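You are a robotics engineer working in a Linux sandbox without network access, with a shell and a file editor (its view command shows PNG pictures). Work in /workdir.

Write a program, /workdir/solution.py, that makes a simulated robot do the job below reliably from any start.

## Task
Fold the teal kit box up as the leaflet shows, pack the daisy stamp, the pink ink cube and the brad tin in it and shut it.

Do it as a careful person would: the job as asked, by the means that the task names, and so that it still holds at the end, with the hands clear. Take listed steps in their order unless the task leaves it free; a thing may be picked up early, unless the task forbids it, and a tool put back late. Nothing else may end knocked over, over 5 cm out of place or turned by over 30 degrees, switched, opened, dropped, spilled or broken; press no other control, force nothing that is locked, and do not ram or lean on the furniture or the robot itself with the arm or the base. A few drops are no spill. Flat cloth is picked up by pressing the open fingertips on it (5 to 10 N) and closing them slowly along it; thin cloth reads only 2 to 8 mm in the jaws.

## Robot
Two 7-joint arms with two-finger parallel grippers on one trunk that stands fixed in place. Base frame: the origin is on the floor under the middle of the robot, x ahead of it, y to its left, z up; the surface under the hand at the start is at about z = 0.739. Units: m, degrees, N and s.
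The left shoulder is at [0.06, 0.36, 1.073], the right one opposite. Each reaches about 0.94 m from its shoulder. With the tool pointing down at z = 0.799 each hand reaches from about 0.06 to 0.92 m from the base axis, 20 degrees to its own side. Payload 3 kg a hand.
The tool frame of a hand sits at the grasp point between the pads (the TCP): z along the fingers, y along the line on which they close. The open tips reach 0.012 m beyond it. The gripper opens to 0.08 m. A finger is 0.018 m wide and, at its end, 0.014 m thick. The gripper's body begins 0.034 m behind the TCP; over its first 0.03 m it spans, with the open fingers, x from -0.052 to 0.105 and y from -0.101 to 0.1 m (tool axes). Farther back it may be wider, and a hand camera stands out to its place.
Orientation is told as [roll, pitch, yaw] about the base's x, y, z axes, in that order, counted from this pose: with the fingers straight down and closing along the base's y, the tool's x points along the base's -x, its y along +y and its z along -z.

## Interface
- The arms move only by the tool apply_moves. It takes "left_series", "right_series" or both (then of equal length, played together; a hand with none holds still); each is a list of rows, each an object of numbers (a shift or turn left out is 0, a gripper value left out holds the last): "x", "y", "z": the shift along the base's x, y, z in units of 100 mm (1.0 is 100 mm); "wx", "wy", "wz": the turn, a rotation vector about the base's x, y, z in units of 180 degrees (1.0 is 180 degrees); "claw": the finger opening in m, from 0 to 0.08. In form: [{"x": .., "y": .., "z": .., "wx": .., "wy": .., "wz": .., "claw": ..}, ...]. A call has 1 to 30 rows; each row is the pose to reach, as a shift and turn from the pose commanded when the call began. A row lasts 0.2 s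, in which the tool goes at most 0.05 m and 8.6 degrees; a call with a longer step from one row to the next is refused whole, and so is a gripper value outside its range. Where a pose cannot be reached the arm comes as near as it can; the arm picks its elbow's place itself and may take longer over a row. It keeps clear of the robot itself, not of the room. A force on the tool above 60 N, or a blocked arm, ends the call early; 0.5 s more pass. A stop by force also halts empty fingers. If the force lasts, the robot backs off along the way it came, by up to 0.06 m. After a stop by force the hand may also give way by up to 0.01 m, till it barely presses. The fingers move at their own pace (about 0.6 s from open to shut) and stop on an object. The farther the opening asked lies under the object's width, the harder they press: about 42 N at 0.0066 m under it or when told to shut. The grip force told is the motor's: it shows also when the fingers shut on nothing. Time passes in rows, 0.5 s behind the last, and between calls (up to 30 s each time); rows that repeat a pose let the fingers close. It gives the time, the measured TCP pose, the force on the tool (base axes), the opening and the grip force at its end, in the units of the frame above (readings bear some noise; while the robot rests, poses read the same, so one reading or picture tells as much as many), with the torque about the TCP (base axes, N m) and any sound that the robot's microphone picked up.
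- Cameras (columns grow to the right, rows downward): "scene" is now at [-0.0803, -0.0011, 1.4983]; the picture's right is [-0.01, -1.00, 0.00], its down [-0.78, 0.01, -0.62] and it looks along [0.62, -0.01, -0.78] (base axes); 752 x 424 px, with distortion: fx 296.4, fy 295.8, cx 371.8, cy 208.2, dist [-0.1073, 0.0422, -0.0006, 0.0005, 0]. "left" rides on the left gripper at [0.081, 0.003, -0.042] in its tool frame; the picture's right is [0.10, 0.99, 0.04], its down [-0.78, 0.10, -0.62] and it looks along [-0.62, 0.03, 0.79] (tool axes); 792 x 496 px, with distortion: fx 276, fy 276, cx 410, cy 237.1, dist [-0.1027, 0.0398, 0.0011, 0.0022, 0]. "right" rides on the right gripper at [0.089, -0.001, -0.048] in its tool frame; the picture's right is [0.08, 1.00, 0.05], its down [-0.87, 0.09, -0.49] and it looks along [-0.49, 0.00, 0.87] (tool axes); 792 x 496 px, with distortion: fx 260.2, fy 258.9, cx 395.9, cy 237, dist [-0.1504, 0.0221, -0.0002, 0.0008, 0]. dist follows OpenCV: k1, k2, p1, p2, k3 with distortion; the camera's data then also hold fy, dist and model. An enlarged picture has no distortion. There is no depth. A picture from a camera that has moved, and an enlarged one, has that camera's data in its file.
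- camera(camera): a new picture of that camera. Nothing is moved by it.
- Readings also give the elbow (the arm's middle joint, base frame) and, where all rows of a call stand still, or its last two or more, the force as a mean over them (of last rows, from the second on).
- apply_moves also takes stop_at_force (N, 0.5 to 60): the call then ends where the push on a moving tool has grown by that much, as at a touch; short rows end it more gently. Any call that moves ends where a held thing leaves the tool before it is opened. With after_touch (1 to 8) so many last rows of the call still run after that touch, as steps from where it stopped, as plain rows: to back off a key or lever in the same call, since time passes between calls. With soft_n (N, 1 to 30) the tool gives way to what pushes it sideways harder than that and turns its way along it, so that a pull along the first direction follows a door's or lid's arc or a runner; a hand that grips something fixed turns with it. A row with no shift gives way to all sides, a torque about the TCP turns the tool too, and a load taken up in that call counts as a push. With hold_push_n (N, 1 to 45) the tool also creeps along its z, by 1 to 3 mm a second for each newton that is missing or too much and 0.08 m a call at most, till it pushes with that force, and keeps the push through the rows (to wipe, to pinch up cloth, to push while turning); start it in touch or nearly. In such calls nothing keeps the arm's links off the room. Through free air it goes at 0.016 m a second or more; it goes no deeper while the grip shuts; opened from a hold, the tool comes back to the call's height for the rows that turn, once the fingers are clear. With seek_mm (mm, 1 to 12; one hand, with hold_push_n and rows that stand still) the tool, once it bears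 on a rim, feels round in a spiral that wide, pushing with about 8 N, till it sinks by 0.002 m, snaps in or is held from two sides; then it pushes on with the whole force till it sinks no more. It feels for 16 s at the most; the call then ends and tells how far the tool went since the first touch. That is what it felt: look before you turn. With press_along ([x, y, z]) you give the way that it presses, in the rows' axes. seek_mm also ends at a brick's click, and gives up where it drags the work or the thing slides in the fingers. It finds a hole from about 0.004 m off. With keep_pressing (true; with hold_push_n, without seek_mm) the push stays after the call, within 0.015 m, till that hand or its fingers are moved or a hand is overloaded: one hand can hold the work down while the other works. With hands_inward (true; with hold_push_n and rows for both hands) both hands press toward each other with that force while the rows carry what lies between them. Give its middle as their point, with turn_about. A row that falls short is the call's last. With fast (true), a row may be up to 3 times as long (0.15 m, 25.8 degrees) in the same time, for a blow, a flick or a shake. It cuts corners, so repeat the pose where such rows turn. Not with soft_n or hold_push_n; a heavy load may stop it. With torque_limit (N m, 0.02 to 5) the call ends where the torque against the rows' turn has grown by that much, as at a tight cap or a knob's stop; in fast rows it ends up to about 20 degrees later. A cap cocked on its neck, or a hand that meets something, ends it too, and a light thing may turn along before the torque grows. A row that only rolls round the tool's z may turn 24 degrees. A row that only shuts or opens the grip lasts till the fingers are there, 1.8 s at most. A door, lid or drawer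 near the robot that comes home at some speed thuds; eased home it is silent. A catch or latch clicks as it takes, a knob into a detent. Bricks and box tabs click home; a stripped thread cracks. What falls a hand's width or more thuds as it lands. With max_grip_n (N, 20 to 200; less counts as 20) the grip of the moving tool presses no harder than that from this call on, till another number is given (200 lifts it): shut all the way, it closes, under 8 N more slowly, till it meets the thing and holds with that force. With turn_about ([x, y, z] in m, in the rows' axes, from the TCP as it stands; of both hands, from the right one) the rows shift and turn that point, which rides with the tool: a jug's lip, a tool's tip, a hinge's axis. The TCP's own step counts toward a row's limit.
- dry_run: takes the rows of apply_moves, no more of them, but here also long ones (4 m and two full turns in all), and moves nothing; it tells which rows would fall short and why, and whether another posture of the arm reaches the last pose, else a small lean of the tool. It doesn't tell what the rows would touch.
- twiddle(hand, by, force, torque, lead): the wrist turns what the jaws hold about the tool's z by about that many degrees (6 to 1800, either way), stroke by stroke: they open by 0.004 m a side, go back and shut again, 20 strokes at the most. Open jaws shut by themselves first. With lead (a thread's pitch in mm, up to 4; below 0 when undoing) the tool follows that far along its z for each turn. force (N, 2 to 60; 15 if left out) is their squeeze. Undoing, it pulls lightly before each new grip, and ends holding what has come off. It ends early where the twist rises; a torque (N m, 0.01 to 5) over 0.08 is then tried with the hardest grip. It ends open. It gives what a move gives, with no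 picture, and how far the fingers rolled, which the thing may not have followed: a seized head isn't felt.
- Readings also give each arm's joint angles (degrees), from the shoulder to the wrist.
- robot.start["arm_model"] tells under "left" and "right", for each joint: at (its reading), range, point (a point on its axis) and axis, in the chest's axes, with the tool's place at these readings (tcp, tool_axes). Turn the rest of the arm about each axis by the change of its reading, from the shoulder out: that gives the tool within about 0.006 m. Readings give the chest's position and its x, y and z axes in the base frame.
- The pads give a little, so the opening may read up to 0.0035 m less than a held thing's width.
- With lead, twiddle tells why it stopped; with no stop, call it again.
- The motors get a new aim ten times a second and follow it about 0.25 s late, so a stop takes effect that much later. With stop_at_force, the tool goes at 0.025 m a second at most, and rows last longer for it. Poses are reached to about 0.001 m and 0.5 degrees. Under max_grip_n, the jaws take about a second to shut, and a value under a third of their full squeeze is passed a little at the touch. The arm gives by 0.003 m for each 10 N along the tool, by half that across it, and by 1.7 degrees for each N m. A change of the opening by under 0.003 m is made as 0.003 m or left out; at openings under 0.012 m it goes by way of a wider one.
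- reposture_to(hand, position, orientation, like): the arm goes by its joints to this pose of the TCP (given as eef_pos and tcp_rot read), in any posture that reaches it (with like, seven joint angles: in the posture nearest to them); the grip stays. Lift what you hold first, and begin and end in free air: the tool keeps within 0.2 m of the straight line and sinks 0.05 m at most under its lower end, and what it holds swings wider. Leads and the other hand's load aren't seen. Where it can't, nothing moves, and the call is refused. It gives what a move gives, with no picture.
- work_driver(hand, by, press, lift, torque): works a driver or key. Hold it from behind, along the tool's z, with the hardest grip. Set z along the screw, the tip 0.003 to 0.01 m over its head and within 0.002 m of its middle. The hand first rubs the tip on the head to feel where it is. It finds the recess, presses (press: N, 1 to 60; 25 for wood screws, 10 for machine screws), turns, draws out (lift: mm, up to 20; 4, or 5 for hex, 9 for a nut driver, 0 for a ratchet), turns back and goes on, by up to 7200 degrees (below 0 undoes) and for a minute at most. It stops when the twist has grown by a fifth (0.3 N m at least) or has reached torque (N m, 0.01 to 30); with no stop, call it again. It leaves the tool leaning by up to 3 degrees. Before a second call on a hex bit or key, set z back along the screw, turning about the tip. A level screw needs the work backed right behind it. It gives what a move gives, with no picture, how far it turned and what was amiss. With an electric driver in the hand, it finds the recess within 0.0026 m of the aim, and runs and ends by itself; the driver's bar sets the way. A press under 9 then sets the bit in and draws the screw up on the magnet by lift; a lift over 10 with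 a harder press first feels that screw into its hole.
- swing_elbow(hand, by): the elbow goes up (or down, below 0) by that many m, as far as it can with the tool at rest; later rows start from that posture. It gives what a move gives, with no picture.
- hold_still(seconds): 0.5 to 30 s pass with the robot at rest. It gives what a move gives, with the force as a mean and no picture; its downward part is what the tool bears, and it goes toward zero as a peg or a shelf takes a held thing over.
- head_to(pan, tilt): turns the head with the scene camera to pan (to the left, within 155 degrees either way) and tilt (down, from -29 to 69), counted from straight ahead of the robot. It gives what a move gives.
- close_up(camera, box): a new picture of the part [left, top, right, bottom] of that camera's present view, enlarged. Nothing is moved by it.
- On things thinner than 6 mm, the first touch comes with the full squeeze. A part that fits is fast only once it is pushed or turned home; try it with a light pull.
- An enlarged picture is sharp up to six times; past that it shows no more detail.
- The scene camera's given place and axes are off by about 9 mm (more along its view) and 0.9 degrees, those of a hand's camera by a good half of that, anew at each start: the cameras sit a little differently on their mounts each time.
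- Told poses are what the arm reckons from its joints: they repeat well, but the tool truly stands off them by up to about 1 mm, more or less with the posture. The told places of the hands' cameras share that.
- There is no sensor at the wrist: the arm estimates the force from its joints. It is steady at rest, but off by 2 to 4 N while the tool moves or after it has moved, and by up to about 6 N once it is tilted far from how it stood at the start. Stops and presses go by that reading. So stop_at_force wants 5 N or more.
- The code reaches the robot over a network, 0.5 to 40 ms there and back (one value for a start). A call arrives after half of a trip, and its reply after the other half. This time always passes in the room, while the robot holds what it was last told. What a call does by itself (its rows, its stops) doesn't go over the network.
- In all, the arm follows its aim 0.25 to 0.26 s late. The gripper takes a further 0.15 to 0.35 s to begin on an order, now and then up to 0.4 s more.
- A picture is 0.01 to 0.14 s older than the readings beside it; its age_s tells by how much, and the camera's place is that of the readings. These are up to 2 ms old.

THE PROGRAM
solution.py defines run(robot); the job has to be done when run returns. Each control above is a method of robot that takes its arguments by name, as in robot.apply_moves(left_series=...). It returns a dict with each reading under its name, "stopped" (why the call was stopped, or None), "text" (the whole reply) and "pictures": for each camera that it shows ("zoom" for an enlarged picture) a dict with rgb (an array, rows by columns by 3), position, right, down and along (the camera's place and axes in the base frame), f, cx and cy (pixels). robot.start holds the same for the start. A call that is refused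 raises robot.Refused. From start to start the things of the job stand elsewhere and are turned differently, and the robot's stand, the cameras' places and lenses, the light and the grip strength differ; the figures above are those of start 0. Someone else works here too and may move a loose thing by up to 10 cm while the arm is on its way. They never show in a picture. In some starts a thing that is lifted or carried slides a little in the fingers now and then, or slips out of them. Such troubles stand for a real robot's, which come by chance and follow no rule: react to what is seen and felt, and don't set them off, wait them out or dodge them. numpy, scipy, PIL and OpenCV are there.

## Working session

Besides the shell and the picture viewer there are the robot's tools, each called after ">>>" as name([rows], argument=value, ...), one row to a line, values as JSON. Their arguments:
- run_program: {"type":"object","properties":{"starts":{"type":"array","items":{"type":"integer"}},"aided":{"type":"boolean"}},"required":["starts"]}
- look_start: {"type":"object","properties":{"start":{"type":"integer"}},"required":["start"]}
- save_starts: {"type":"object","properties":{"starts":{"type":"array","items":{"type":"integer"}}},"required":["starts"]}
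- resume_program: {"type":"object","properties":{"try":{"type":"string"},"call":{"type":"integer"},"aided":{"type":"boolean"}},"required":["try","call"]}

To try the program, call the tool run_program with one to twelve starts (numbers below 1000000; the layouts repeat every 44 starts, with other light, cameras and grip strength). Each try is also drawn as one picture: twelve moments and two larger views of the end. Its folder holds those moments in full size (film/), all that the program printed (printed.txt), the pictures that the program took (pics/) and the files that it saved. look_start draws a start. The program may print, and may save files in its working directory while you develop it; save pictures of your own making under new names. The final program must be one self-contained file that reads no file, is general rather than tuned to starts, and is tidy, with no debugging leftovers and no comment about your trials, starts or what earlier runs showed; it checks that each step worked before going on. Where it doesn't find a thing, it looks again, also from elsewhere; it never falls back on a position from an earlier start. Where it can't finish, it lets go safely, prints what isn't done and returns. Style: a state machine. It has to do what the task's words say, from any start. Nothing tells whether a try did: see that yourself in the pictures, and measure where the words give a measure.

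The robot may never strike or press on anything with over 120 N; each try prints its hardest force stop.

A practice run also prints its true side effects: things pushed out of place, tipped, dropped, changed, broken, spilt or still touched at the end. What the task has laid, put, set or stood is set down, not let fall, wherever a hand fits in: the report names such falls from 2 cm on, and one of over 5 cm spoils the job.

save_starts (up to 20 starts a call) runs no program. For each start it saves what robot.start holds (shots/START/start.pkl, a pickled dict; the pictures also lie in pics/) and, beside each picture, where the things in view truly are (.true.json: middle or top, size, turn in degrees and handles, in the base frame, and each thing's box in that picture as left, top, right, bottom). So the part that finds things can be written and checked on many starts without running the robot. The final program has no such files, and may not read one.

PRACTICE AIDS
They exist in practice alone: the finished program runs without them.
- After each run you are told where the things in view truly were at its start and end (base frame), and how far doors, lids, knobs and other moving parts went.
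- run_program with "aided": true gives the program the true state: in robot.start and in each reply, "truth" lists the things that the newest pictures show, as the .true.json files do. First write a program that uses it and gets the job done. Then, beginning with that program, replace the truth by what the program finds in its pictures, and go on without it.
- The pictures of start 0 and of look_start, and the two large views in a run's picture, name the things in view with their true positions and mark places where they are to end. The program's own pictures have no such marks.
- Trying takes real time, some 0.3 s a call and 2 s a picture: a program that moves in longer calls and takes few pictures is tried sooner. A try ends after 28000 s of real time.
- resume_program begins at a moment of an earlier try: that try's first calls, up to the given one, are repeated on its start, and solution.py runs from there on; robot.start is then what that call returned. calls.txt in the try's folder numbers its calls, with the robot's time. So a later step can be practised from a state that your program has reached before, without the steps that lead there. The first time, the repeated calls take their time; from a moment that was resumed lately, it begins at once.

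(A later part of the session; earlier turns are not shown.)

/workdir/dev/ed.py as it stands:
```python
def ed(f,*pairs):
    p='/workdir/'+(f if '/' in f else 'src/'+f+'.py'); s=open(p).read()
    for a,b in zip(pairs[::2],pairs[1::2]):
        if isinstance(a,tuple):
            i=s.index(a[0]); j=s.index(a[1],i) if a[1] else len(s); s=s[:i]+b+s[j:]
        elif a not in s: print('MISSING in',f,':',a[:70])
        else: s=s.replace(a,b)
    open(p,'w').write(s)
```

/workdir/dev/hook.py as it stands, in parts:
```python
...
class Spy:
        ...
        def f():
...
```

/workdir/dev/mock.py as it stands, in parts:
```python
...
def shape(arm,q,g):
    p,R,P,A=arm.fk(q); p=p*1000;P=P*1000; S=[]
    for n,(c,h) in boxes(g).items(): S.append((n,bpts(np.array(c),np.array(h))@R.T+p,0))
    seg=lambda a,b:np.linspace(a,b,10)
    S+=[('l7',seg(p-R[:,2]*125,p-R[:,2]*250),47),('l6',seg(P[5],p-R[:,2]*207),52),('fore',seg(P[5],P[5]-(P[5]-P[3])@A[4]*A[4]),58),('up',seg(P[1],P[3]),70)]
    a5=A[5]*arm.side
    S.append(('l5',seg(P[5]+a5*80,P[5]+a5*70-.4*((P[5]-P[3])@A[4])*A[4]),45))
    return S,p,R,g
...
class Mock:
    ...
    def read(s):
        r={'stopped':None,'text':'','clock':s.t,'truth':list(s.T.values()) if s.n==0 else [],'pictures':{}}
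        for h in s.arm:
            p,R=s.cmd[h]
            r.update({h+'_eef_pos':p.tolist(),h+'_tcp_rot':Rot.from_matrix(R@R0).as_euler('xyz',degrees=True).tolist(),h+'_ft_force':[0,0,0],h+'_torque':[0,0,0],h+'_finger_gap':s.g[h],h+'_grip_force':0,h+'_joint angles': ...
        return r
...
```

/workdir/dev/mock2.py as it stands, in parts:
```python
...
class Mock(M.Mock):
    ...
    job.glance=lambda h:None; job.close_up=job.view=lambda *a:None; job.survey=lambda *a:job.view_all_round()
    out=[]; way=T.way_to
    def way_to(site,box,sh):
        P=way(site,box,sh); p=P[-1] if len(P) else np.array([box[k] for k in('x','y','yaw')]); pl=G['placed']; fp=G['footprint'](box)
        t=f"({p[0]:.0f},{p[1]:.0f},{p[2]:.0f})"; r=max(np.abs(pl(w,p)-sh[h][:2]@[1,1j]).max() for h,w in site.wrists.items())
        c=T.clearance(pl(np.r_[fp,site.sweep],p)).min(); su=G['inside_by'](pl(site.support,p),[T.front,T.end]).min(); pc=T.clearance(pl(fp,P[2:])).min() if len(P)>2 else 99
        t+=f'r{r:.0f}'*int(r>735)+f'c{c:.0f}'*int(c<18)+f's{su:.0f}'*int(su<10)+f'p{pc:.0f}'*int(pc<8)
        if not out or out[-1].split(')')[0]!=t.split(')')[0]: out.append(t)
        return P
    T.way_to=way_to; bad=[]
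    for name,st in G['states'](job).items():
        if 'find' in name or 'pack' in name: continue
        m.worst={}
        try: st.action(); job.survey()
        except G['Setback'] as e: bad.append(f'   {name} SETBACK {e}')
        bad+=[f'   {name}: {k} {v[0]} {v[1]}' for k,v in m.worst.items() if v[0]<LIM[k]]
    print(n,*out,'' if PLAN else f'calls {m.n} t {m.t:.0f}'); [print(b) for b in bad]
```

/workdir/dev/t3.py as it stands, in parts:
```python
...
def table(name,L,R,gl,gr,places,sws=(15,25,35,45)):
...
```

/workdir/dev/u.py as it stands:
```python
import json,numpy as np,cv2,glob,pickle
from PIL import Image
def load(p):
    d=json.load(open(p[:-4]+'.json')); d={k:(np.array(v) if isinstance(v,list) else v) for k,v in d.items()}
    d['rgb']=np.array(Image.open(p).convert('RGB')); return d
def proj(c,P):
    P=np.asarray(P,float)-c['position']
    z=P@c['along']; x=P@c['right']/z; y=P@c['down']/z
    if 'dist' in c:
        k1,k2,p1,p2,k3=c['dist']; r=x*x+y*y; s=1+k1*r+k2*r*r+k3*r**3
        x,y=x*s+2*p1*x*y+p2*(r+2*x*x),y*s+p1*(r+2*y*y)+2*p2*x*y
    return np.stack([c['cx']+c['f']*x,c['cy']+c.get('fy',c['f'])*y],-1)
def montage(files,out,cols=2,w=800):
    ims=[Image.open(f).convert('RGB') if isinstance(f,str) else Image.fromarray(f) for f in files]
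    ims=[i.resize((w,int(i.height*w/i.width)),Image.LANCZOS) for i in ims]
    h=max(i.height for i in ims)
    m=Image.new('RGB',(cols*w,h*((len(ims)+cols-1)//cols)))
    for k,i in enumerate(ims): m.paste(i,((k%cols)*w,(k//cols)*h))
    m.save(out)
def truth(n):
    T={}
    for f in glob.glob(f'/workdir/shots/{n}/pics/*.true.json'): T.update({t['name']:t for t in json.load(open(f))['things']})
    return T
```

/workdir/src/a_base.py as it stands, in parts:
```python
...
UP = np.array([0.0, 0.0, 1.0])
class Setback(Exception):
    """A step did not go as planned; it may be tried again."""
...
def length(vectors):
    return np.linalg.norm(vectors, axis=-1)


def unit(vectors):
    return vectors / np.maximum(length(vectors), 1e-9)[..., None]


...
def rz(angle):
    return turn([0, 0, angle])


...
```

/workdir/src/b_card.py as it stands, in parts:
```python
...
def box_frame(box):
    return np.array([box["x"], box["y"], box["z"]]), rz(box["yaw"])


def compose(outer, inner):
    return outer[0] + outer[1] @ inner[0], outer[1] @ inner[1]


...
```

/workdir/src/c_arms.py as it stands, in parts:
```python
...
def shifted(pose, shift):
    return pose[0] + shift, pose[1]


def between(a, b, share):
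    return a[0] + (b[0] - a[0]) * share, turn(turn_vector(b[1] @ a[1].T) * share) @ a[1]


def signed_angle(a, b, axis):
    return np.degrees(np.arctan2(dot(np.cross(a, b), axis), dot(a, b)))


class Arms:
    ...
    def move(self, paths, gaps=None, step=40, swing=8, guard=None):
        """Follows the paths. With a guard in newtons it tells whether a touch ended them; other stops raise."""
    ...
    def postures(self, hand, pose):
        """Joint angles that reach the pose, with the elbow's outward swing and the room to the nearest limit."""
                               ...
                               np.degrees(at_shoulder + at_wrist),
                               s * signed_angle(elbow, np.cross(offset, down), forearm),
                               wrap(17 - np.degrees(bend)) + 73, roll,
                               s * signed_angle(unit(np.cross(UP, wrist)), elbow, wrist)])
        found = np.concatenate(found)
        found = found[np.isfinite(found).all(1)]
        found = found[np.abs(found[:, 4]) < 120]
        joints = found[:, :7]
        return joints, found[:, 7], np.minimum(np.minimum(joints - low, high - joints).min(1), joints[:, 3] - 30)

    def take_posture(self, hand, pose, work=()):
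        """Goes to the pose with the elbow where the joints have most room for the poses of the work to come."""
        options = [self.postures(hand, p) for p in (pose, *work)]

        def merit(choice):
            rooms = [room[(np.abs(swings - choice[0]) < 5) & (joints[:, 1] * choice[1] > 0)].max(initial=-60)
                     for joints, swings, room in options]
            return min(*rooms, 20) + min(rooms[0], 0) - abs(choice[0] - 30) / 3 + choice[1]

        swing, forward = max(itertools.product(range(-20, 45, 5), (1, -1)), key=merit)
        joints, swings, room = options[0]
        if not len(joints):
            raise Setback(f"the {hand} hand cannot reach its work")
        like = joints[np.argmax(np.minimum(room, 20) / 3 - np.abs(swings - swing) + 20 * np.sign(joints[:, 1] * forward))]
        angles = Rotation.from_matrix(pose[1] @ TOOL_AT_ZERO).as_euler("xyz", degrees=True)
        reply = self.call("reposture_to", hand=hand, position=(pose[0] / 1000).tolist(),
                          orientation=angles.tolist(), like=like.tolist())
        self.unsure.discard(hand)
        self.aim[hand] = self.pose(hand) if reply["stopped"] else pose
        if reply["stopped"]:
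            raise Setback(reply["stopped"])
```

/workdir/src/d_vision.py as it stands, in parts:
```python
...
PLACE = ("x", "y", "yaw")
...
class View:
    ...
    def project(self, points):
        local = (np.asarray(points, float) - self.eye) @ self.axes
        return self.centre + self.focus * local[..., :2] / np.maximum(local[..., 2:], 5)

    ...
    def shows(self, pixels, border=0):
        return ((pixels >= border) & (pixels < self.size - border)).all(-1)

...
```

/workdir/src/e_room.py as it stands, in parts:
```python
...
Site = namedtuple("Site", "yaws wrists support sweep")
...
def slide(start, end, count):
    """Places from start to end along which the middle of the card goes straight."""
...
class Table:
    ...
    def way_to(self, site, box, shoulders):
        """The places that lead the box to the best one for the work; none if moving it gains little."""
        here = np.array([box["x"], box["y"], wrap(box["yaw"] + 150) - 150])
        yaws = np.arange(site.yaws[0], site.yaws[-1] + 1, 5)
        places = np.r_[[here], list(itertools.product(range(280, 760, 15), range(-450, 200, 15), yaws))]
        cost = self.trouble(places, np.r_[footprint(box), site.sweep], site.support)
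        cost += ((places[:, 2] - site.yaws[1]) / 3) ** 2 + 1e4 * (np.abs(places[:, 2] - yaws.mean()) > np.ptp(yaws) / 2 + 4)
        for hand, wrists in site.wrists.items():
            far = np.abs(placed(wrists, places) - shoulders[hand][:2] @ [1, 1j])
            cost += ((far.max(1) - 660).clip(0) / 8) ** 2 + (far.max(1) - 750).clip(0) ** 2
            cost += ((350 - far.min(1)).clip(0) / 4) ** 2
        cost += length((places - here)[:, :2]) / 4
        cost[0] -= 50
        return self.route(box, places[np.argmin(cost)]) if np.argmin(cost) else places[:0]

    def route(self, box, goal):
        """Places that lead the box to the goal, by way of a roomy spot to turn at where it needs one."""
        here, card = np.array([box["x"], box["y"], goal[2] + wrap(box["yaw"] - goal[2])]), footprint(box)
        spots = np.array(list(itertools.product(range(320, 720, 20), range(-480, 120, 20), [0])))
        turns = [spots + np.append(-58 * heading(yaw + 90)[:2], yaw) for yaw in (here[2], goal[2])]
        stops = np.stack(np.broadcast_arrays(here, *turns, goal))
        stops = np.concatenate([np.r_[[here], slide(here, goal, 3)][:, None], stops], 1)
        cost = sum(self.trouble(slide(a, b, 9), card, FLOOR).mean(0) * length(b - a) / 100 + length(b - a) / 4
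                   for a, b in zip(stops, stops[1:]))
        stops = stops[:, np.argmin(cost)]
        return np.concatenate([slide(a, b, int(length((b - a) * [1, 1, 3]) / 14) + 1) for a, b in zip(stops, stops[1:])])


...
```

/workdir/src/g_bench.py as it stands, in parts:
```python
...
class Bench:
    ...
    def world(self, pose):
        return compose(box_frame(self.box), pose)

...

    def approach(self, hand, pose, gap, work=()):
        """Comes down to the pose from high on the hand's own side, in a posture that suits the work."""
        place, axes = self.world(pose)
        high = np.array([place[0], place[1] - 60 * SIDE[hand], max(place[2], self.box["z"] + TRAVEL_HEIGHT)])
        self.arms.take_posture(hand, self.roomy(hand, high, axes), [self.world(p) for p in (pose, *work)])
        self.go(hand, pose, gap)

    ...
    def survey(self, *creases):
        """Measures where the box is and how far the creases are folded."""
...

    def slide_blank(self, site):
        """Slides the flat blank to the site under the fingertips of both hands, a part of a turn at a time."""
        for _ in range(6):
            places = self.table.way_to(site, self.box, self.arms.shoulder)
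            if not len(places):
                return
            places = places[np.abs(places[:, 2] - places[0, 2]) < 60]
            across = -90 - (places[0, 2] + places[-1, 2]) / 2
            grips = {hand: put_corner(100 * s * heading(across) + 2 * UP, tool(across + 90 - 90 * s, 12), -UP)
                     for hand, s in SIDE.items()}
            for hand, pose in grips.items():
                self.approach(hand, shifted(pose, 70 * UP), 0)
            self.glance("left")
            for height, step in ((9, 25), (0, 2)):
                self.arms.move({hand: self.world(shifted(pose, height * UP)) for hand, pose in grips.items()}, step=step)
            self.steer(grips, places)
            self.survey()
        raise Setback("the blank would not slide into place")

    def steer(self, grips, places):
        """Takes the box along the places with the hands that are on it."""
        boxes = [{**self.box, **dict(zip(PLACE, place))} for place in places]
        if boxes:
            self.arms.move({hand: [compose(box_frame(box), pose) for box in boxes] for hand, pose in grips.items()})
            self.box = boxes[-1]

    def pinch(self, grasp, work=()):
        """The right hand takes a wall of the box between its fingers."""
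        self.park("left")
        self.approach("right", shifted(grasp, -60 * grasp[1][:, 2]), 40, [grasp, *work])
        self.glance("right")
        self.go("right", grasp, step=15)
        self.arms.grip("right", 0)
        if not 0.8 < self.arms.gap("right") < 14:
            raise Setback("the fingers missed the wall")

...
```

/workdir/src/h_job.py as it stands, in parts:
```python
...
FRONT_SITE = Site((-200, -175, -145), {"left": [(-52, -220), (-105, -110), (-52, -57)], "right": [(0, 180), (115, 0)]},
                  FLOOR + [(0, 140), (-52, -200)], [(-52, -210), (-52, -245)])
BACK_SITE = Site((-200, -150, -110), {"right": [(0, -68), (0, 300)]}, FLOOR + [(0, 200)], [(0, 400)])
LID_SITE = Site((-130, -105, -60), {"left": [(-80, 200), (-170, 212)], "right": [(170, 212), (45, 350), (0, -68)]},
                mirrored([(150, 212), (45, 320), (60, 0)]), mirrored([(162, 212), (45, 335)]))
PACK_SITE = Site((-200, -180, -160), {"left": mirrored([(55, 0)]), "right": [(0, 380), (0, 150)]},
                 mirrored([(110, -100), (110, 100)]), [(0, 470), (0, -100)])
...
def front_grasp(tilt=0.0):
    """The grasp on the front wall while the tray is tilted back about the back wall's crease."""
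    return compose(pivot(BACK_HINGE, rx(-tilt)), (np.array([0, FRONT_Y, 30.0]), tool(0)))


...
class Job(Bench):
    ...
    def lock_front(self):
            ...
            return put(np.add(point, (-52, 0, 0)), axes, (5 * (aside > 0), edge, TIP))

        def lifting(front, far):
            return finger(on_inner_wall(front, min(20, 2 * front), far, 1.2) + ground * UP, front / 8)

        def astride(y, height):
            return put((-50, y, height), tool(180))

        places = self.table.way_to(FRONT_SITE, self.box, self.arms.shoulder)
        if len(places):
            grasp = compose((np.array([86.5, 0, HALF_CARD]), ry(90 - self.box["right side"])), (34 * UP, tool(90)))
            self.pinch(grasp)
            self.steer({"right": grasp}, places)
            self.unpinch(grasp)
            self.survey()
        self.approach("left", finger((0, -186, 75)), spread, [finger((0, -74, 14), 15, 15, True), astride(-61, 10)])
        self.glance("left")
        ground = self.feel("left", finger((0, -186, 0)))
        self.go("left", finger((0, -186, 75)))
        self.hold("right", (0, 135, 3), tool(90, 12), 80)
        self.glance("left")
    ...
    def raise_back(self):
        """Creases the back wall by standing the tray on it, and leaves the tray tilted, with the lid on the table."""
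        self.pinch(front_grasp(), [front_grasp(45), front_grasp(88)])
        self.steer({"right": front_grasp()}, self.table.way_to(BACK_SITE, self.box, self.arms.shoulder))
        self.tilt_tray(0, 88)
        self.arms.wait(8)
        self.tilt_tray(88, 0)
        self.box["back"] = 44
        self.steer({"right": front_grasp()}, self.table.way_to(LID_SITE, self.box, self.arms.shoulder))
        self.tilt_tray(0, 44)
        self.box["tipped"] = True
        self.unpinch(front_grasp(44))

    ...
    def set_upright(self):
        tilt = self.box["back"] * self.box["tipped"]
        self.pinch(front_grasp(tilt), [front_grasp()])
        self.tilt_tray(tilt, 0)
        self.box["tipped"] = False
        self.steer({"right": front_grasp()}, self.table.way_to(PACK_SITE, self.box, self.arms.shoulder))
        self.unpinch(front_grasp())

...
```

```bash
cd /workdir && export OMP_NUM_THREADS=1 && cd dev && python3 - <<'F'
from ed import ed
ed('c_arms','def take_posture(self, hand, pose, work=()):','def take_posture(self, hand, pose, work=(), outward=30):','abs(choice[0] - 30) / 3','abs(choice[0] - outward) / 3')
ed('g_bench','def approach(self, hand, pose, gap, work=()):','def approach(self, hand, pose, gap, work=(), **options):','[self.world(p) for p in (pose, *work)])','[self.world(p) for p in (pose, *work)], **options)',
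 '40, [grasp, *work])','40, [grasp, *work], outward=-10)')
ed('dev/mock.py',"('up',seg(P[1],P[3]),70)]","('up',seg(P[1],P[3]),70),('elb',seg(P[2],P[3]),85)]")
F
cd .. && python3 dev/mock2.py 24 37 11 | cut -c1-150; python3 - <<'F'
import sys; sys.path.insert(0,'/workdir/dev')
from u import *
names=set()
for n in range(40):
    T=truth(n); names|=set(T)
    if n<6:
        for k in ('daisy stamp','pink ink cube','brad tin'):
            t=T.get(k); print(n,k,t and {a:t[a] for a in t if a not in('name','box')})
print(names)
F
ls runs/044_start0/pics | head -40
```

```text
24 (460,-30,-95) (430,-45,-100) (430,-45,-170) (400,-30,-110) (400,-45,-180) calls 228 t 458
   raise the left side SETBACK the finger did not catch the edge of the card
   raise the left side: link 15 l6/body raise_sid:1001>slide_bla:869>approach:754
   raise the right side SETBACK the finger did not catch the edge of the card
   turn the left ears in: err -288 left turn_ears:1023
   turn the left ears in: joint 0 lJ5 turn_ears:1018>rise:771
   turn the left ears in: low -99 lbody turn_ears:1019>approach:754
   turn the right ears in: err -298 right turn_ears:1025
   turn the right ears in: joint 0 rJ5 turn_ears:1018>rise:771
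   turn the right ears in: low -99 rbody turn_ears:1019>approach:754
   turn the right ears in: wall -30 rfore turn_ears:1019>approach:754
   lock the front wall SETBACK the finger did not catch the edge of the card
   lock the front wall: joint 1 rJ5 lock_fron:1051>view_all_:806>rise:771
   lock the front wall: low -100 rbody lock_fron:1049>steer:881
   lock the front wall: wall -19 relb lock_fron:1051>view_all_:806>rise:771
   fold the left wing SETBACK the finger did not catch the edge of the card
   fold the right wing SETBACK the finger did not catch the edge of the card
   fold the flap SETBACK the finger did not catch the edge of the card
37 (430,-60,-95) (430,-90,-175) (445,-90,-150) (400,-60,-105) (400,-90,-180) calls 217 t 447
   raise the left side SETBACK the finger did not catch the edge of the card
   raise the left side: joint 3 rJ4 raise_sid:1001>slide_bla:869>approach:754
   raise the left side: clear -9 body/body raise_sid:1001>slide_bla:869>approach:753
   raise the left side: link -33 l6/body raise_sid:1001>slide_bla:869>approach:754
   raise the right side SETBACK the finger did not catch the edge of the card
   turn the left ears in: err -301 left turn_ears:1023
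   turn the left ears in: joint 0 lJ5 turn_ears:1018>rise:771
   turn the left ears in: low -100 lcam turn_ears:1023
   turn the right ears in: err -272 right turn_ears:1023
   turn the right ears in: joint 0 rJ5 turn_ears:1018>rise:771
   turn the right ears in: low -99 rbody turn_ears:1019>approach:754
   turn the right ears in: wall -12 rfore turn_ears:1019>approach:754
   lock the front wall SETBACK the finger did not catch the edge of the card
   lock the front wall: joint 1 rJ2 lock_fron:1050>unpinch:896
   lock the front wall: low -99 rbody lock_fron:1048>pinch:887>approach:754
   lock the front wall: wall -15 relb lock_fron:1051>view_all_:806>rise:771
   raise the back wall: joint 1 rJ1 raise_bac:1090>pinch:887>approach:754
   raise the back wall: wall -26 relb raise_bac:1092>tilt_tray:1086
   fold the left wing SETBACK the finger did not catch the edge of the card
   fold the right wing SETBACK the finger did not catch the edge of the card
   fold the flap SETBACK the finger did not catch the edge of the card
11 (460,-105,-105)r743 (475,-105,-175) (490,-105,-150) (400,-60,-105) (490,-60,-185) calls 216 t 441
   raise the left side SETBACK the finger did not catch the edge of the card
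   raise the right side SETBACK the finger did not catch the edge of the card
   turn the left ears in: err -287 left turn_ears:1023
   turn the left ears in: joint 0 lJ5 turn_ears:1018>rise:771
   turn the left ears in: low -99 lbody turn_ears:1019>approach:754
   turn the right ears in: err -285 right turn_ears:1023
   turn the right ears in: joint 0 rJ5 turn_ears:1018>rise:771
   turn the right ears in: low -99 rbody turn_ears:1019>approach:754
   turn the right ears in: wall -27 rfore turn_ears:1019>approach:754
   lock the front wall SETBACK the finger did not catch the edge of the card
   lock the front wall: joint 1 rJ5 lock_fron:1051>view_all_:806>rise:771
   lock the front wall: low -100 rbody lock_fron:1049>steer:881
   lock the front wall: wall -7 relb lock_fron:1051>view_all_:806>rise:771
   fold the left wing SETBACK the finger did not catch the edge of the card
   fold the right wing SETBACK the finger did not catch the edge of the card
   fold the flap SETBACK the finger did not catch the edge of the card
0 daisy stamp {'centre': [0.675, 0.104, 0.755], 'size': [0.05, 0.038, 0.02], 'yaw': -36.0, 'tilt': 0, 'foot_top_z': [0.745, 0.765]}
0 pink ink cube {'centre': [0.612, 0.163, 0.754], 'size': [0.035, 0.035, 0.019], 'yaw': -105.0, 'tilt': 0, 'foot_top_z': [0.745, 0.764]}
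0 brad tin {'centre': [0.527, 0.157, 0.755], 'size': [0.043, 0.043, 0.02], 'yaw': -147.0, 'tilt': 0, 'foot_top_z': [0.745, 0.765]}
1 daisy stamp {'centre': [0.57, 0.102, 0.758], 'size': [0.05, 0.038, 0.02], 'yaw': 1.0, 'tilt': 0, 'foot_top_z': [0.748, 0.768]}
1 pink ink cube {'centre': [0.657, 0.096, 0.758], 'size': [0.038, 0.038, 0.02], 'yaw': -163.0, 'tilt': 0, 'foot_top_z': [0.748, 0.768]}
1 brad tin {'centre': [0.735, 0.064, 0.757], 'size': [0.044, 0.044, 0.018], 'yaw': 142.0, 'tilt': 0, 'foot_top_z': [0.748, 0.766]}
2 daisy stamp {'centre': [0.659, 0.216, 0.756], 'size': [0.05, 0.038, 0.02], 'yaw': -145.0, 'tilt': 0, 'foot_top_z': [0.746, 0.766]}
2 pink ink cube {'centre': [0.6, 0.183, 0.756], 'size': [0.033, 0.033, 0.02], 'yaw': 133.0, 'tilt': 0, 'foot_top_z': [0.746, 0.765]}
2 brad tin {'centre': [0.521, 0.157, 0.756], 'size': [0.043, 0.043, 0.02], 'yaw': 111.0, 'tilt': 0, 'foot_top_z': [0.746, 0.765]}
3 daisy stamp {'centre': [0.484, 0.209, 0.75], 'size': [0.05, 0.038, 0.02], 'yaw': 141.0, 'tilt': 0, 'foot_top_z': [0.74, 0.76]}
3 pink ink cube {'centre': [0.419, 0.167, 0.75], 'size': [0.037, 0.037, 0.02], 'yaw': -2.0, 'tilt': 0, 'foot_top_z': [0.74, 0.76]}
3 brad tin {'centre': [0.354, 0.161, 0.749], 'size': [0.047, 0.047, 0.018], 'yaw': 139.0, 'tilt': 0, 'foot_top_z': [0.74, 0.758]}
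4 daisy stamp {'centre': [0.5, 0.168, 0.754], 'size': [0.05, 0.038, 0.02], 'yaw': -154.0, 'tilt': 0, 'foot_top_z': [0.744, 0.764]}
4 pink ink cube {'centre': [0.561, 0.127, 0.754], 'size': [0.033, 0.033, 0.02], 'yaw': 105.0, 'tilt': 0, 'foot_top_z': [0.744, 0.764]}
4 brad tin {'centre': [0.621, 0.093, 0.753], 'size': [0.042, 0.042, 0.018], 'yaw': 164.0, 'tilt': 0, 'foot_top_z': [0.744, 0.762]}
5 daisy stamp {'centre': [0.389, 0.159, 0.757], 'size': [0.05, 0.038, 0.02], 'yaw': -40.0, 'tilt': 0, 'foot_top_z': [0.747, 0.767]}
5 pink ink cube {'centre': [0.487, 0.141, 0.756], 'size': [0.035, 0.035, 0.019], 'yaw': -60.0, 'tilt': 0, 'foot_top_z': [0.747, 0.766]}
5 brad tin {'centre': [0.548, 0.145, 0.756], 'size': [0.048, 0.048, 0.019], 'yaw': 65.0, 'tilt': 0, 'foot_top_z': [0.747, 0.766]}
{'teal kit box left lid wing', 'daisy stamp', 'teal kit box back wall', 'teal kit box right front ear', 'teal kit box left side', 'teal kit box inside', 'teal kit box right side', 'teal kit box left front ear', 'teal kit box inner wall', 'teal kit box front wall', 'teal kit box', 'teal kit box right back ear', 'teal kit box lid', 'teal kit box wall top', 'teal kit box right lid wing', 'kit goods board', 'kit box leaflet', 'pink ink cube', 'brad tin', 'teal kit box left back ear', 'teal kit box lid flap'}
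000_left.json
000_left.png
000_right.json
000_right.png
000_scene.json
000_scene.png
004_scene.json
004_scene.png
016_zoom.json
016_zoom.png
017_left.json
017_left.png
018_right.json
018_right.png
026_zoom.json
026_zoom.png
027_left.json
027_left.png
028_right.json
028_right.png
035_zoom.json
035_zoom.png
036_left.json
036_left.png
037_right.json
037_right.png
044_zoom.json
044_zoom.png
045_left.json
045_left.png
046_right.json
046_right.png
055_left.json
055_left.png
067_zoom.json
067_zoom.png
068_left.json
068_left.png
069_right.json
069_right.png
```

```bash
cd /workdir && export OMP_NUM_THREADS=1 && cd dev && python3 - <<'F'
from ed import ed
ed('dev/mock2.py',"    out=[]; way=T.way_to\n","""    def catch(*a,f=job.catch_edge):
        try: f(*a)
        except G['Setback']: pass
    job.catch_edge=catch; out=[]; way=T.way_to
""")
F
cd .. && python3 dev/mock2.py 24 37 11 | cut -c1-130; cat dev/t4.py | head -20; cat > dev/t6.py <<'F'
import sys; sys.path.insert(0,'/workdir/dev')
from u import *
G={}; exec(compile(''.join(open(f).read() for f in sorted(glob.glob('/workdir/src/*.py'))),'solution','exec'),G)
N=('daisy stamp','pink ink cube','brad tin')
if __name__=='__main__':
    ims=[]
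    for n in range(40):
        T=truth(n); d=pickle.load(open(f'/workdir/shots/{n}/start.pkl','rb')); v=G['View']('left',d['pictures']['left'],np.zeros(6))
        b=T['kit goods board']; c=np.array(b['centre'])*1000; c[2]+=23
        yaw=b['yaw']+(90 if b['size'][1]>b['size'][0] else 0)
        g=np.dstack(np.meshgrid(np.arange(-130,130.),np.arange(65,-65,-1.),0))@G['rz'](yaw).T+c
        px=v.project(g); ims.append((G['sample'](v.rgb,px)*v.shows(px)[...,None]).astype(np.uint8))
    montage(ims,'/workdir/dev/m.png',5,260)
F
python3 dev/t6.py
```

```text
24 (460,-30,-95) (430,-45,-100) (430,-45,-170) (385,-30,-110) (385,-30,-175) calls 307 t 651
   raise the left side: link 15 l6/body raise_sid:1001>slide_bla:869>approach:754
   raise the right side: joint 5 rJ3 raise_sid:1002>crease:992
   raise the right side: link 2 l7/l5 raise_sid:1002>crease:993
   turn the right ears in: joint 4 rJ4 turn_ears:1019>approach:754
37 (430,-60,-95) (430,-90,-175) (430,-90,-150) (370,-75,-105) (370,-75,-175) calls 296 t 639
   raise the left side: joint 3 rJ4 raise_sid:1001>slide_bla:869>approach:754
   raise the left side: clear -9 body/body raise_sid:1001>slide_bla:869>approach:753
   raise the left side: link -33 l6/body raise_sid:1001>slide_bla:869>approach:754
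   turn the right ears in: joint 3 rJ4 turn_ears:1019>approach:754
   lock the front wall: err -10 right lock_fron:1049>steer:881
   lock the front wall: joint 0 rJ3 lock_fron:1049>steer:881
   raise the back wall: joint 1 rJ1 raise_bac:1090>pinch:887>approach:754
   raise the back wall: wall -30 relb raise_bac:1092>tilt_tray:1086
11 (460,-105,-105)r743 (475,-105,-175) (490,-105,-150) (385,-60,-105) (490,-60,-185) calls 296 t 642
   turn the right ears in: joint 3 rJ4 turn_ears:1019>approach:754
   lock the front wall: joint -1 rJ1 lock_fron:1048>pinch:887>approach:753
import sys; sys.path.insert(0,'/workdir/dev')
from t1 import *
def ld(f):
    d=pickle.load(open(f,'rb'))
    d['V']=[View(c,{**p,'rgb':cv2.imdecode(p['rgb'],1)},d['mounts'][c]) for c,p in d['pics']]; return d
def err(b,B): return np.round(np.r_[(rz(-b['yaw'])@[B['x']-b['x'],B['y']-b['y'],0])[:2],wrap(B['yaw']-b['yaw'])],1)Traceback (most recent call last):
  File "/workdir/dev/t6.py", line 9, in <module>
    b=T['kit goods board']; c=np.array(b['centre'])*1000; c[2]+=23
      ~^^^^^^^^^^^^^^^^^^^
KeyError: 'kit goods board'
```

View /workdir/dev/m.png

```text
The path /workdir/dev/m.png does not exist. Please provide a valid path.
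```

```bash
cd /workdir && export OMP_NUM_THREADS=1 && cd dev && python3 - <<'F'
from ed import ed
ed('g_bench','def pinch(self, grasp, work=()):','def pinch(self, grasp, work=(), **options):','[grasp, *work], outward=-10)','[grasp, *work], **options)')
ed('h_job','[front_grasp(45), front_grasp(88)])','[front_grasp(45), front_grasp(88)], outward=-15)')
ed('c_arms','''        return joints, found[:, 7], np.minimum(np.minimum(joints - low, high - joints).min(1), joints[:, 3] - 30)''',
'''        return joints, found[:, 7], np.c_[joints - low, high - joints, joints[:, 3] - 30, abs(joints[:, 1])].min(1)''')
ed('dev/mock2.py',"        m.worst={}\n","        m.worst={}; PLAN='plan' in sys.argv or bool(ONLY) and not any(o in name for o in ONLY)\n","LIM=","ONLY=[a[1:] for a in sys.argv if a[0]=='=']\nLIM=",
"    print(n,*out,'' if PLAN else f'calls {m.n} t {m.t:.0f}');","    if bad or not ONLY: print(n,*out,'' if PLAN else f'calls {m.n} t {m.t:.0f}');")
ed('dev/t6.py',"b=T['kit goods board']; c=np.array(b['centre'])*1000; c[2]+=23","C=np.array([T[k]['centre'] for k in N if k in T] or [[.5,.2,.75]])*1000; c=C.mean(0); c[2]+=10",
"yaw=b['yaw']+(90 if b['size'][1]>b['size'][0] else 0)","yaw=G['bearing'](C[-1]-C[0])")
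F
cd .. && (python3 dev/mock2.py =back $(seq 0 19) > /tmp/a.txt & python3 dev/mock2.py =back $(seq 20 39) > /tmp/b.txt; wait; cat /tmp/a.txt /tmp/b.txt | grep -v park | cut -c1-110 | head -50); python3 dev/t6.py
```

```text
12 (490,-210,-80)r746 (505,-270,-170)r745 (355,-120,-105) (430,-135,-180) 
   raise the back wall: joint 2 rJ1 raise_bac:1096>steer:881
13 (475,-210,-85)r752 (475,-165,-170) (295,-75,-100) (385,-75,-175) 
   raise the back wall: joint 1 rJ1 raise_bac:1094>tilt_tray:1086
   raise the back wall: wall 10 rfore raise_bac:1092>tilt_tray:1086
18 (475,-120,-90) (475,-180,-175) (475,-180,-150) (370,-105,-100) (415,-105,-180) 
   raise the back wall: joint 1 rJ1 raise_bac:1096>steer:881
   raise the back wall: wall -55 rfore raise_bac:1092>tilt_tray:1086
21 (430,-195,-80) (475,-195,-180) (475,-195,-150) (370,-105,-100) (385,-120,-175) 
   raise the back wall: joint 5 rJ1 raise_bac:1090>pinch:889
   raise the back wall: wall -14 rfore raise_bac:1092>tilt_tray:1086
23 (430,-225,-80) (490,-255,-145) (385,-150,-100) (400,-165,-175) 
   raise the back wall: joint 4 rJ1 raise_bac:1094>tilt_tray:1086
26 (475,-120,-80) (490,-195,-165) (370,-105,-100) (415,-105,-180) 
   raise the back wall: joint 3 rJ1 raise_bac:1094>tilt_tray:1086
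   raise the back wall: wall -62 rfore raise_bac:1092>tilt_tray:1086
27 (445,-45,-95) (430,-105,-175) (430,-105,-150) (370,-75,-105) (385,-75,-175) 
   raise the back wall: joint 1 rJ1 raise_bac:1090>pinch:887>approach:754
28 (445,-195,-85) (490,-240,-150) (355,-135,-110) (385,-135,-175) 
   raise the back wall: joint 4 rJ1 raise_bac:1094>tilt_tray:1086
30 (490,-195,-80)r738 (490,-195,-155) (340,-105,-110) (430,-135,-180) 
   raise the back wall: joint 2 rJ1 raise_bac:1096>steer:881
38 (490,-150,-80) (460,-150,-170) (370,-105,-100) (400,-105,-175) 
   raise the back wall: joint 1 rJ1 raise_bac:1094>tilt_tray:1086
39 (430,-60,-100) (430,-60,-170) (370,-75,-105) (415,-75,-180) 
   raise the back wall: joint 0 rJ1 raise_bac:1094>tilt_tray:1086
```

View /workdir/dev/m.png

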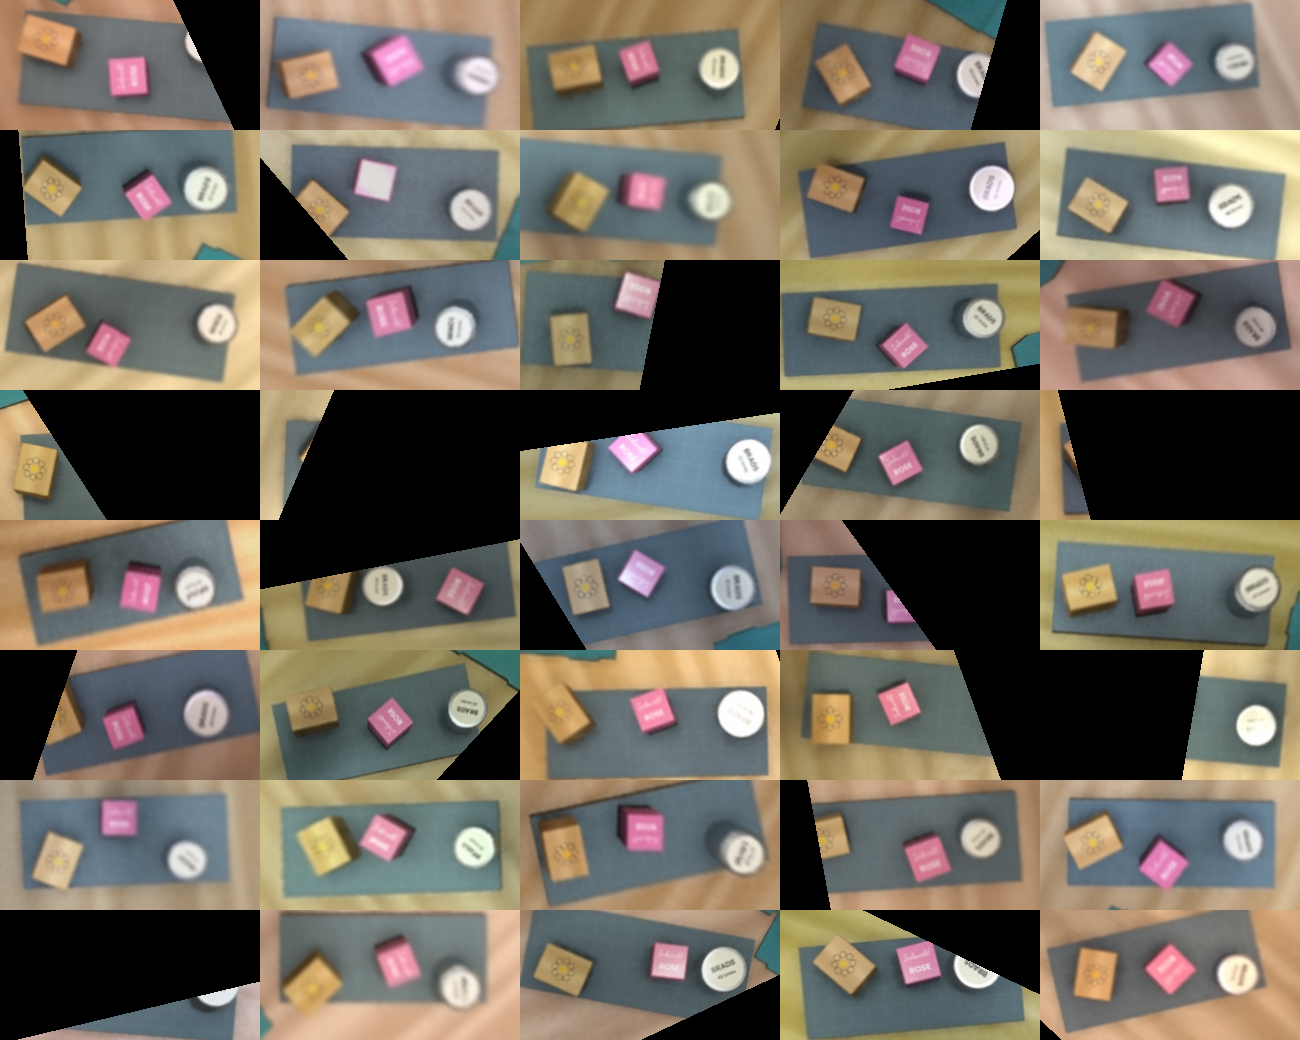

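```bash
cd /workdir && export OMP_NUM_THREADS=1 && cd dev && python3 - <<'F'
from ed import ed
ed('h_job','outward=-15)','outward=0)','BACK_SITE = Site((-200, -150, -110)','BACK_SITE = Site((-150, -135, -110)')
ed('c_arms',''', joints[:, 3] - 30, abs(joints[:, 1])].min(1)''',''', joints[:, 3] - 30].min(1)''')
F
cd .. && cat > mk40.sh <<'F'
#!/bin/bash
export OMP_NUM_THREADS=1; cd /workdir
python3 dev/mock2.py "$@" $(seq 0 19) > /tmp/a.txt & python3 dev/mock2.py "$@" $(seq 20 39) > /tmp/b.txt; wait; cat /tmp/a.txt /tmp/b.txt > /tmp/m.txt
F
chmod +x mk40.sh; ./mk40.sh =back; cut -c1-110 /tmp/m.txt | head -40
```

```text
0 (430,-60,-100) (430,-75,-170) (430,-75,-135) (385,-60,-105) (430,-60,-180) 
   raise the back wall: joint 2 rJ3 raise_bac:1092>tilt_tray:1086
1 (430,-60,-100) (436,-64,-103) (430,-60,-175) (445,-60,-135) (370,-75,-105) (445,-75,-180) 
   raise the back wall: joint 2 rJ3 raise_bac:1092>tilt_tray:1086
2 (430,-45,-100) (415,-60,-175) (415,-60,-135) (385,-60,-105) (385,-60,-175) 
   raise the back wall: joint 1 rJ3 raise_bac:1092>tilt_tray:1086
3 (430,-60,-100) (445,-120,-180) (430,-120,-140) (370,-75,-105) (370,-75,-175) 
   raise the back wall: joint 1 rJ3 raise_bac:1092>tilt_tray:1086
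4 (430,-60,-100) (460,-150,-175) (460,-150,-140) (370,-75,-105) (385,-75,-175) 
   raise the back wall: joint 2 rJ3 raise_bac:1092>tilt_tray:1086
5 (460,-90,-85) (459,-92,-89) (475,-165,-175) (475,-165,-135) (370,-105,-100) (415,-105,-180) 
   raise the back wall: joint 2 rJ3 raise_bac:1091>steer:881
6 (460,-150,-80) (490,-195,-180) (490,-195,-135) (370,-105,-100) (460,-120,-180) 
   raise the back wall: joint 1 rJ1 raise_bac:1092>tilt_tray:1086
8 (430,-75,-105) (430,-75,-170) (430,-75,-135) (370,-75,-105) (415,-60,-180) 
   raise the back wall: joint 1 rJ3 raise_bac:1092>tilt_tray:1086
9 (430,-120,-100) (400,-90,-175) (400,-90,-135) (355,-105,-105) (385,-105,-175) 
   raise the back wall: joint 1 rJ3 raise_bac:1091>steer:881
12 (490,-210,-80)r746 (505,-270,-170)r745 (505,-270,-135) (355,-120,-105) (430,-135,-180) 
   raise the back wall: joint 4 rJ1 raise_bac:1096>steer:881
13 (475,-210,-85)r752 (475,-165,-170) (475,-165,-135) (295,-75,-100) (385,-75,-175) 
   raise the back wall: joint 3 rJ1 raise_bac:1092>tilt_tray:1086
14 (424,-107,-111) (430,-105,-170) (430,-105,-135) (340,-105,-110) (385,-90,-180) 
   raise the back wall: joint 1 rJ3 raise_bac:1092>tilt_tray:1086
16 (460,-90,-90) (475,-150,-175) (475,-150,-135) (370,-75,-105) (370,-75,-175) 
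   raise the back wall: joint 2 rJ3 raise_bac:1092>tilt_tray:1086
18 (475,-120,-90) (475,-180,-175) (475,-180,-135) (370,-105,-100) (415,-105,-180) 
   raise the back wall: joint 2 rJ1 raise_bac:1092>tilt_tray:1086
19 (430,-105,-80) (460,-135,-180) (460,-135,-135) (370,-75,-105) (370,-75,-175) 
   raise the back wall: joint 2 rJ3 raise_bac:1092>tilt_tray:1086
20 (460,-135,-85) (460,-135,-170) (460,-135,-135) (370,-90,-105) (415,-75,-180) 
   raise the back wall: joint 1 rJ3 raise_bac:1092>tilt_tray:1086
21 (430,-195,-80) (475,-195,-180) (445,-195,-140) (370,-105,-100) (385,-120,-175) 
   raise the back wall: joint 2 rJ3 raise_bac:1091>steer:881
23 (430,-225,-80) (490,-255,-145) (385,-150,-100) (400,-165,-175) 
   raise the back wall: joint 1 rJ1 raise_bac:1092>tilt_tray:1086
24 (460,-30,-95) (430,-45,-100) (430,-45,-170) (430,-45,-135) (385,-30,-110) (385,-30,-175) 
   raise the back wall: joint 2 rJ3 raise_bac:1092>tilt_tray:1086
26 (475,-120,-80) (490,-195,-165) (490,-195,-140) (370,-105,-100) (415,-105,-180) 
   raise the back wall: joint 1 rJ1 raise_bac:1092>tilt_tray:1086
```

```bash
cd /workdir && export OMP_NUM_THREADS=1 && cp src/c_arms.py dev/c_arms_old.py && cd dev && python3 - <<'F'
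from ed import ed
ed('h_job',', outward=0)',')')
ed('g_bench','def pinch(self, grasp, work=(), **options):','def pinch(self, grasp, work=()):','[grasp, *work], **options)','[grasp, *work])',
 'def approach(self, hand, pose, gap, work=(), **options):','def approach(self, hand, pose, gap, work=()):','for p in (pose, *work)], **options)','for p in (pose, *work)])')
ed('a_base','from scipy.spatial.transform','from scipy.spatial.distance import cdist\nfrom scipy.spatial.transform')
ed('c_arms','''"""Joint angles that reach the pose, with the elbow's outward swing and the room to the nearest limit."""''',
'''"""Joint angles that reach the pose, rated by their room to the limits and a slightly outward elbow."""''',
'''s * signed_angle(unit(np.cross(UP, wrist)), elbow, wrist)])''','''s * signed_angle(unit(np.cross(UP, wrist)), elbow, wrist), -316 * s * arm[:, 1]])''',
('        joints = found[:, :7]','        angles = Rot'),
'''        if not len(found):
            raise Setback(f"the {hand} hand cannot reach its work")
        joints, swing, outward = found[:, :7], found[:, 7], found[:, 8]
        room = np.c_[joints - low, high - joints, joints[:, 3] - 30, (240 - outward) / 3].min(1)
        return joints, np.minimum(room, 20) + 3 * np.minimum(room, 0) - np.abs(swing - 30) / 3

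    def take_posture(self, hand, pose, work=()):
        """Goes to the pose in the posture that stays best while the joints follow the poses of the work to come."""
        choices, merit = self.postures(hand, pose)
        joints = choices
        for (a, b), share in itertools.product(zip([pose, *work], work), (1 / 3, 2 / 3, 1)):
            options, merits = self.postures(hand, between(a, b, share))
            steps = cdist(joints, options)
            joints = options[steps.argmin(1)]
            merit = np.minimum(merit, merits[steps.argmin(1)] - (steps.min(1) - 60).clip(0))
        like = choices[np.argmax(merit)]
''')
F
cd .. && time ./mk40.sh; grep -c . /tmp/m.txt; grep -v -e joint -e '^[0-9]' /tmp/m.txt | awk '{$1=$1};1' | sed 's/ -\?[0-9]\+ / /' | sort | uniq -c | sort -rn | cut -c1-130| head -30;  grep joint /tmp/m.txt | sed 's/ -\?[0-9]\+ / /' | sort | uniq -c | sort -rn | head -12
```

```text
97
      7 fold the flap: leaf rbody fold_flap:1106>crease:992
      5 raise the left side: err right raise_sid:1001>slide_bla:874>view_all_:806>rise:771
      3 raise the left side: link l6/body raise_sid:1001>slide_bla:869>approach:754
      2 raise the left side: clear body/body raise_sid:1001>slide_bla:869>approach:753
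      1 raise the right side: err right view_all_:806>rise:771
      1 raise the left side: link l7/body raise_sid:1001>slide_bla:869>approach:754
      1 raise the left side: link l5/l7 raise_sid:1002>crease:995
      1 fold the flap: link l6/l5 fold_flap:1106>crease:986>hold:789>approach:754
     14    shut the lid: joint lJ7 shut:1122>hold:789>approach:753
      9    turn the right ears in: joint rJ4 turn_ears:1019>approach:754
      4    raise the left side: joint rJ5 raise_sid:1001>slide_bla:873>steer:881
      3    shut the lid: joint lJ6 shut:1122>hold:790
      1    set the tray upright: joint rJ1 view_all_:806>rise:771
      1    raise the right side: joint rJ5 view_all_:806>rise:771
      1    raise the left side: joint rJ5 raise_sid:1001>slide_bla:874>view_all_:806>rise:771
      1    raise the left side: joint rJ4 raise_sid:1001>slide_bla:874>view_all_:806>rise:771
      1    raise the left side: joint lJ3 raise_sid:1002>crease:992
      1    lock the front wall: joint rJ4 lock_fron:1049>steer:881
real	2m29.412s
user	4m39.149s
sys	0m15.435s
```

```bash
cd /workdir && export OMP_NUM_THREADS=1 && awk '/^[0-9]/{n=$1; s=$(NF-5)" "$(NF-4)} /flap|shut|right side/{print n,s,$0}' /tmp/m.txt | sed 's/  */ /g' | cut -c1-88; cd dev && python3 - <<'F'
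from ed import ed
ed('g_bench','''self.approach(hand, shifted(pose, 70 * UP), 0)''','''self.approach(hand, shifted(pose, 70 * UP), 0, [pose, self.moved(pose, places[-1])])''',
('    def steer','    def pinch'),'''    def moved(self, pose, place):
        """Where a pose comes to be when the box is taken to the place."""
        shift = np.append(place[:2] - box_frame(self.box)[0][:2], 0)
        return compose((shift @ rz(self.box["yaw"]), rz(place[2] - self.box["yaw"])), pose)

    def steer(self, grips, places):
        """Takes the box along the places with the hands that are on it."""
        if len(places):
            self.arms.move({hand: [self.world(self.moved(pose, p)) for p in places] for hand, pose in grips.items()})
            self.box.update(zip(PLACE, places[-1]))

''')
ed('h_job','self.pinch(grasp)\n','self.pinch(grasp, [self.moved(grasp, places[-1])])\n',
'''        self.pinch(front_grasp(), [front_grasp(45), front_grasp(88)])
        self.steer({"right": front_grasp()}, self.table.way_to(BACK_SITE, self.box, self.arms.shoulder))
''','''        places = self.way_to(BACK_SITE)
        self.pinch(front_grasp(), [self.moved(front_grasp(tilt), places[-1]) for tilt in (0, 45, 88)])
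        self.steer({"right": front_grasp()}, places)
''','self.table.way_to(LID_SITE, self.box, self.arms.shoulder)','self.way_to(LID_SITE)',
'''self.table.way_to(FRONT_SITE, self.box, self.arms.shoulder)
        if len(places):''','''self.way_to(FRONT_SITE)
        if len(places) > 1:''',
'''        self.pinch(front_grasp(tilt), [front_grasp()])''','''        places = self.way_to(PACK_SITE)
        self.pinch(front_grasp(tilt), [front_grasp(), self.moved(front_grasp(), places[-1])])''',
'self.table.way_to(PACK_SITE, self.box, self.arms.shoulder)','places')
ed('g_bench','''self.table.way_to(site, self.box, self.arms.shoulder)
            if not len(places):''','''self.way_to(site)
            if len(places) == 1:''','        if len(places):\n','        if len(places) > 1:\n',
'    def slide_blank','''    def way_to(self, site):
        return self.table.way_to(site, {**self.box, "tipped": False}, self.arms.shoulder)

    def slide_blank''')
ed('e_room','"""The places that lead the box to the best one for the work; none if moving it gains little."""','"""The places that lead the box from where it is to the best one for the work, if moving it is worth while."""',
'else places[:0]','else places[:1]',
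'''        return np.concatenate([slide(a, b, int(length((b - a) * [1, 1, 3]) / 14) + 1) for a, b in zip(stops, stops[1:])])''',
'''        legs = [slide(a, b, int(length((b - a) * [1, 1, 3]) / 14) + 1) for a, b in zip(stops, stops[1:])]
        return np.concatenate([stops[:1], *legs])''')
ed('dev/mock2.py','T.way_to=way_to; bad=[]','T.way_to=way_to; bad=[]; m.worst={}; job.survey()')
F
```

```text
2 (385,-60,-105) (385,-60,-175) fold the flap: leaf 3 rbody fold_flap:1106>crease:992
2 (385,-60,-105) (385,-60,-175) shut the lid: joint 5 lJ6 shut:1122>hold:790
3 (370,-75,-105) (370,-75,-175) fold the flap: leaf -21 rbody fold_flap:1106>crease:992
3 (370,-75,-105) (370,-75,-175) shut the lid: joint 0 lJ7 shut:1122>hold:789>approach:75
4 (370,-75,-105) (385,-75,-175) shut the lid: joint 1 lJ7 shut:1122>hold:789>approach:75
9 (355,-105,-105) (385,-105,-175) fold the flap: leaf -2 rbody fold_flap:1106>crease:992
9 (355,-105,-105) (385,-105,-175) shut the lid: joint 0 lJ7 shut:1122>hold:789>approach:
13 (295,-75,-100) (385,-75,-175) shut the lid: joint 0 lJ7 shut:1122>hold:789>approach:7
14 (340,-105,-110) (385,-90,-180) raise the right side: err -25 right view_all_:806>rise
14 (340,-105,-110) (385,-90,-180) raise the right side: joint 0 rJ5 view_all_:806>rise:7
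15 (370,-75,-105) (385,-75,-175) shut the lid: joint 1 lJ7 shut:1122>hold:789>approach:7
16 (370,-75,-105) (370,-75,-175) shut the lid: joint 0 lJ7 shut:1122>hold:789>approach:7
19 (370,-75,-105) (370,-75,-175) fold the flap: leaf 2 rbody fold_flap:1106>crease:992
19 (370,-75,-105) (370,-75,-175) shut the lid: joint 0 lJ7 shut:1122>hold:789>approach:7
21 (370,-105,-100) (385,-120,-175) fold the flap: leaf -16 rbody fold_flap:1106>crease:9
21 (370,-105,-100) (385,-120,-175) shut the lid: joint 0 lJ7 shut:1122>hold:789>approach
22 (385,-165,-100) (400,-180,-175) fold the flap: leaf -21 rbody fold_flap:1106>crease:9
22 (385,-165,-100) (400,-180,-175) shut the lid: joint 0 lJ7 shut:1122>hold:789>approach
23 (385,-150,-100) (400,-165,-175) fold the flap: leaf -27 rbody fold_flap:1106>crease:9
23 (385,-150,-100) (400,-165,-175) shut the lid: joint 0 lJ7 shut:1122>hold:789>approach
27 (370,-75,-105) (385,-75,-175) shut the lid: joint 1 lJ7 shut:1122>hold:789>approach:7
28 (355,-135,-110) (385,-135,-175) shut the lid: joint 0 lJ7 shut:1122>hold:789>approach
29 (370,-75,-105) (370,-75,-175) shut the lid: joint 2 lJ6 shut:1122>hold:790
32 (460,-150,-95)r757 (565,-60,-175) fold the flap: link 3 l6/l5 fold_flap:1106>crease:9
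33 (325,-120,-115) (385,-135,-175) shut the lid: joint 1 lJ6 shut:1122>hold:790
37 (370,-75,-105) (370,-75,-175) shut the lid: joint 0 lJ7 shut:1122>hold:789>approach:7
38 (370,-105,-100) (400,-105,-175) shut the lid: joint 2 lJ7 shut:1122>hold:789>approach
```

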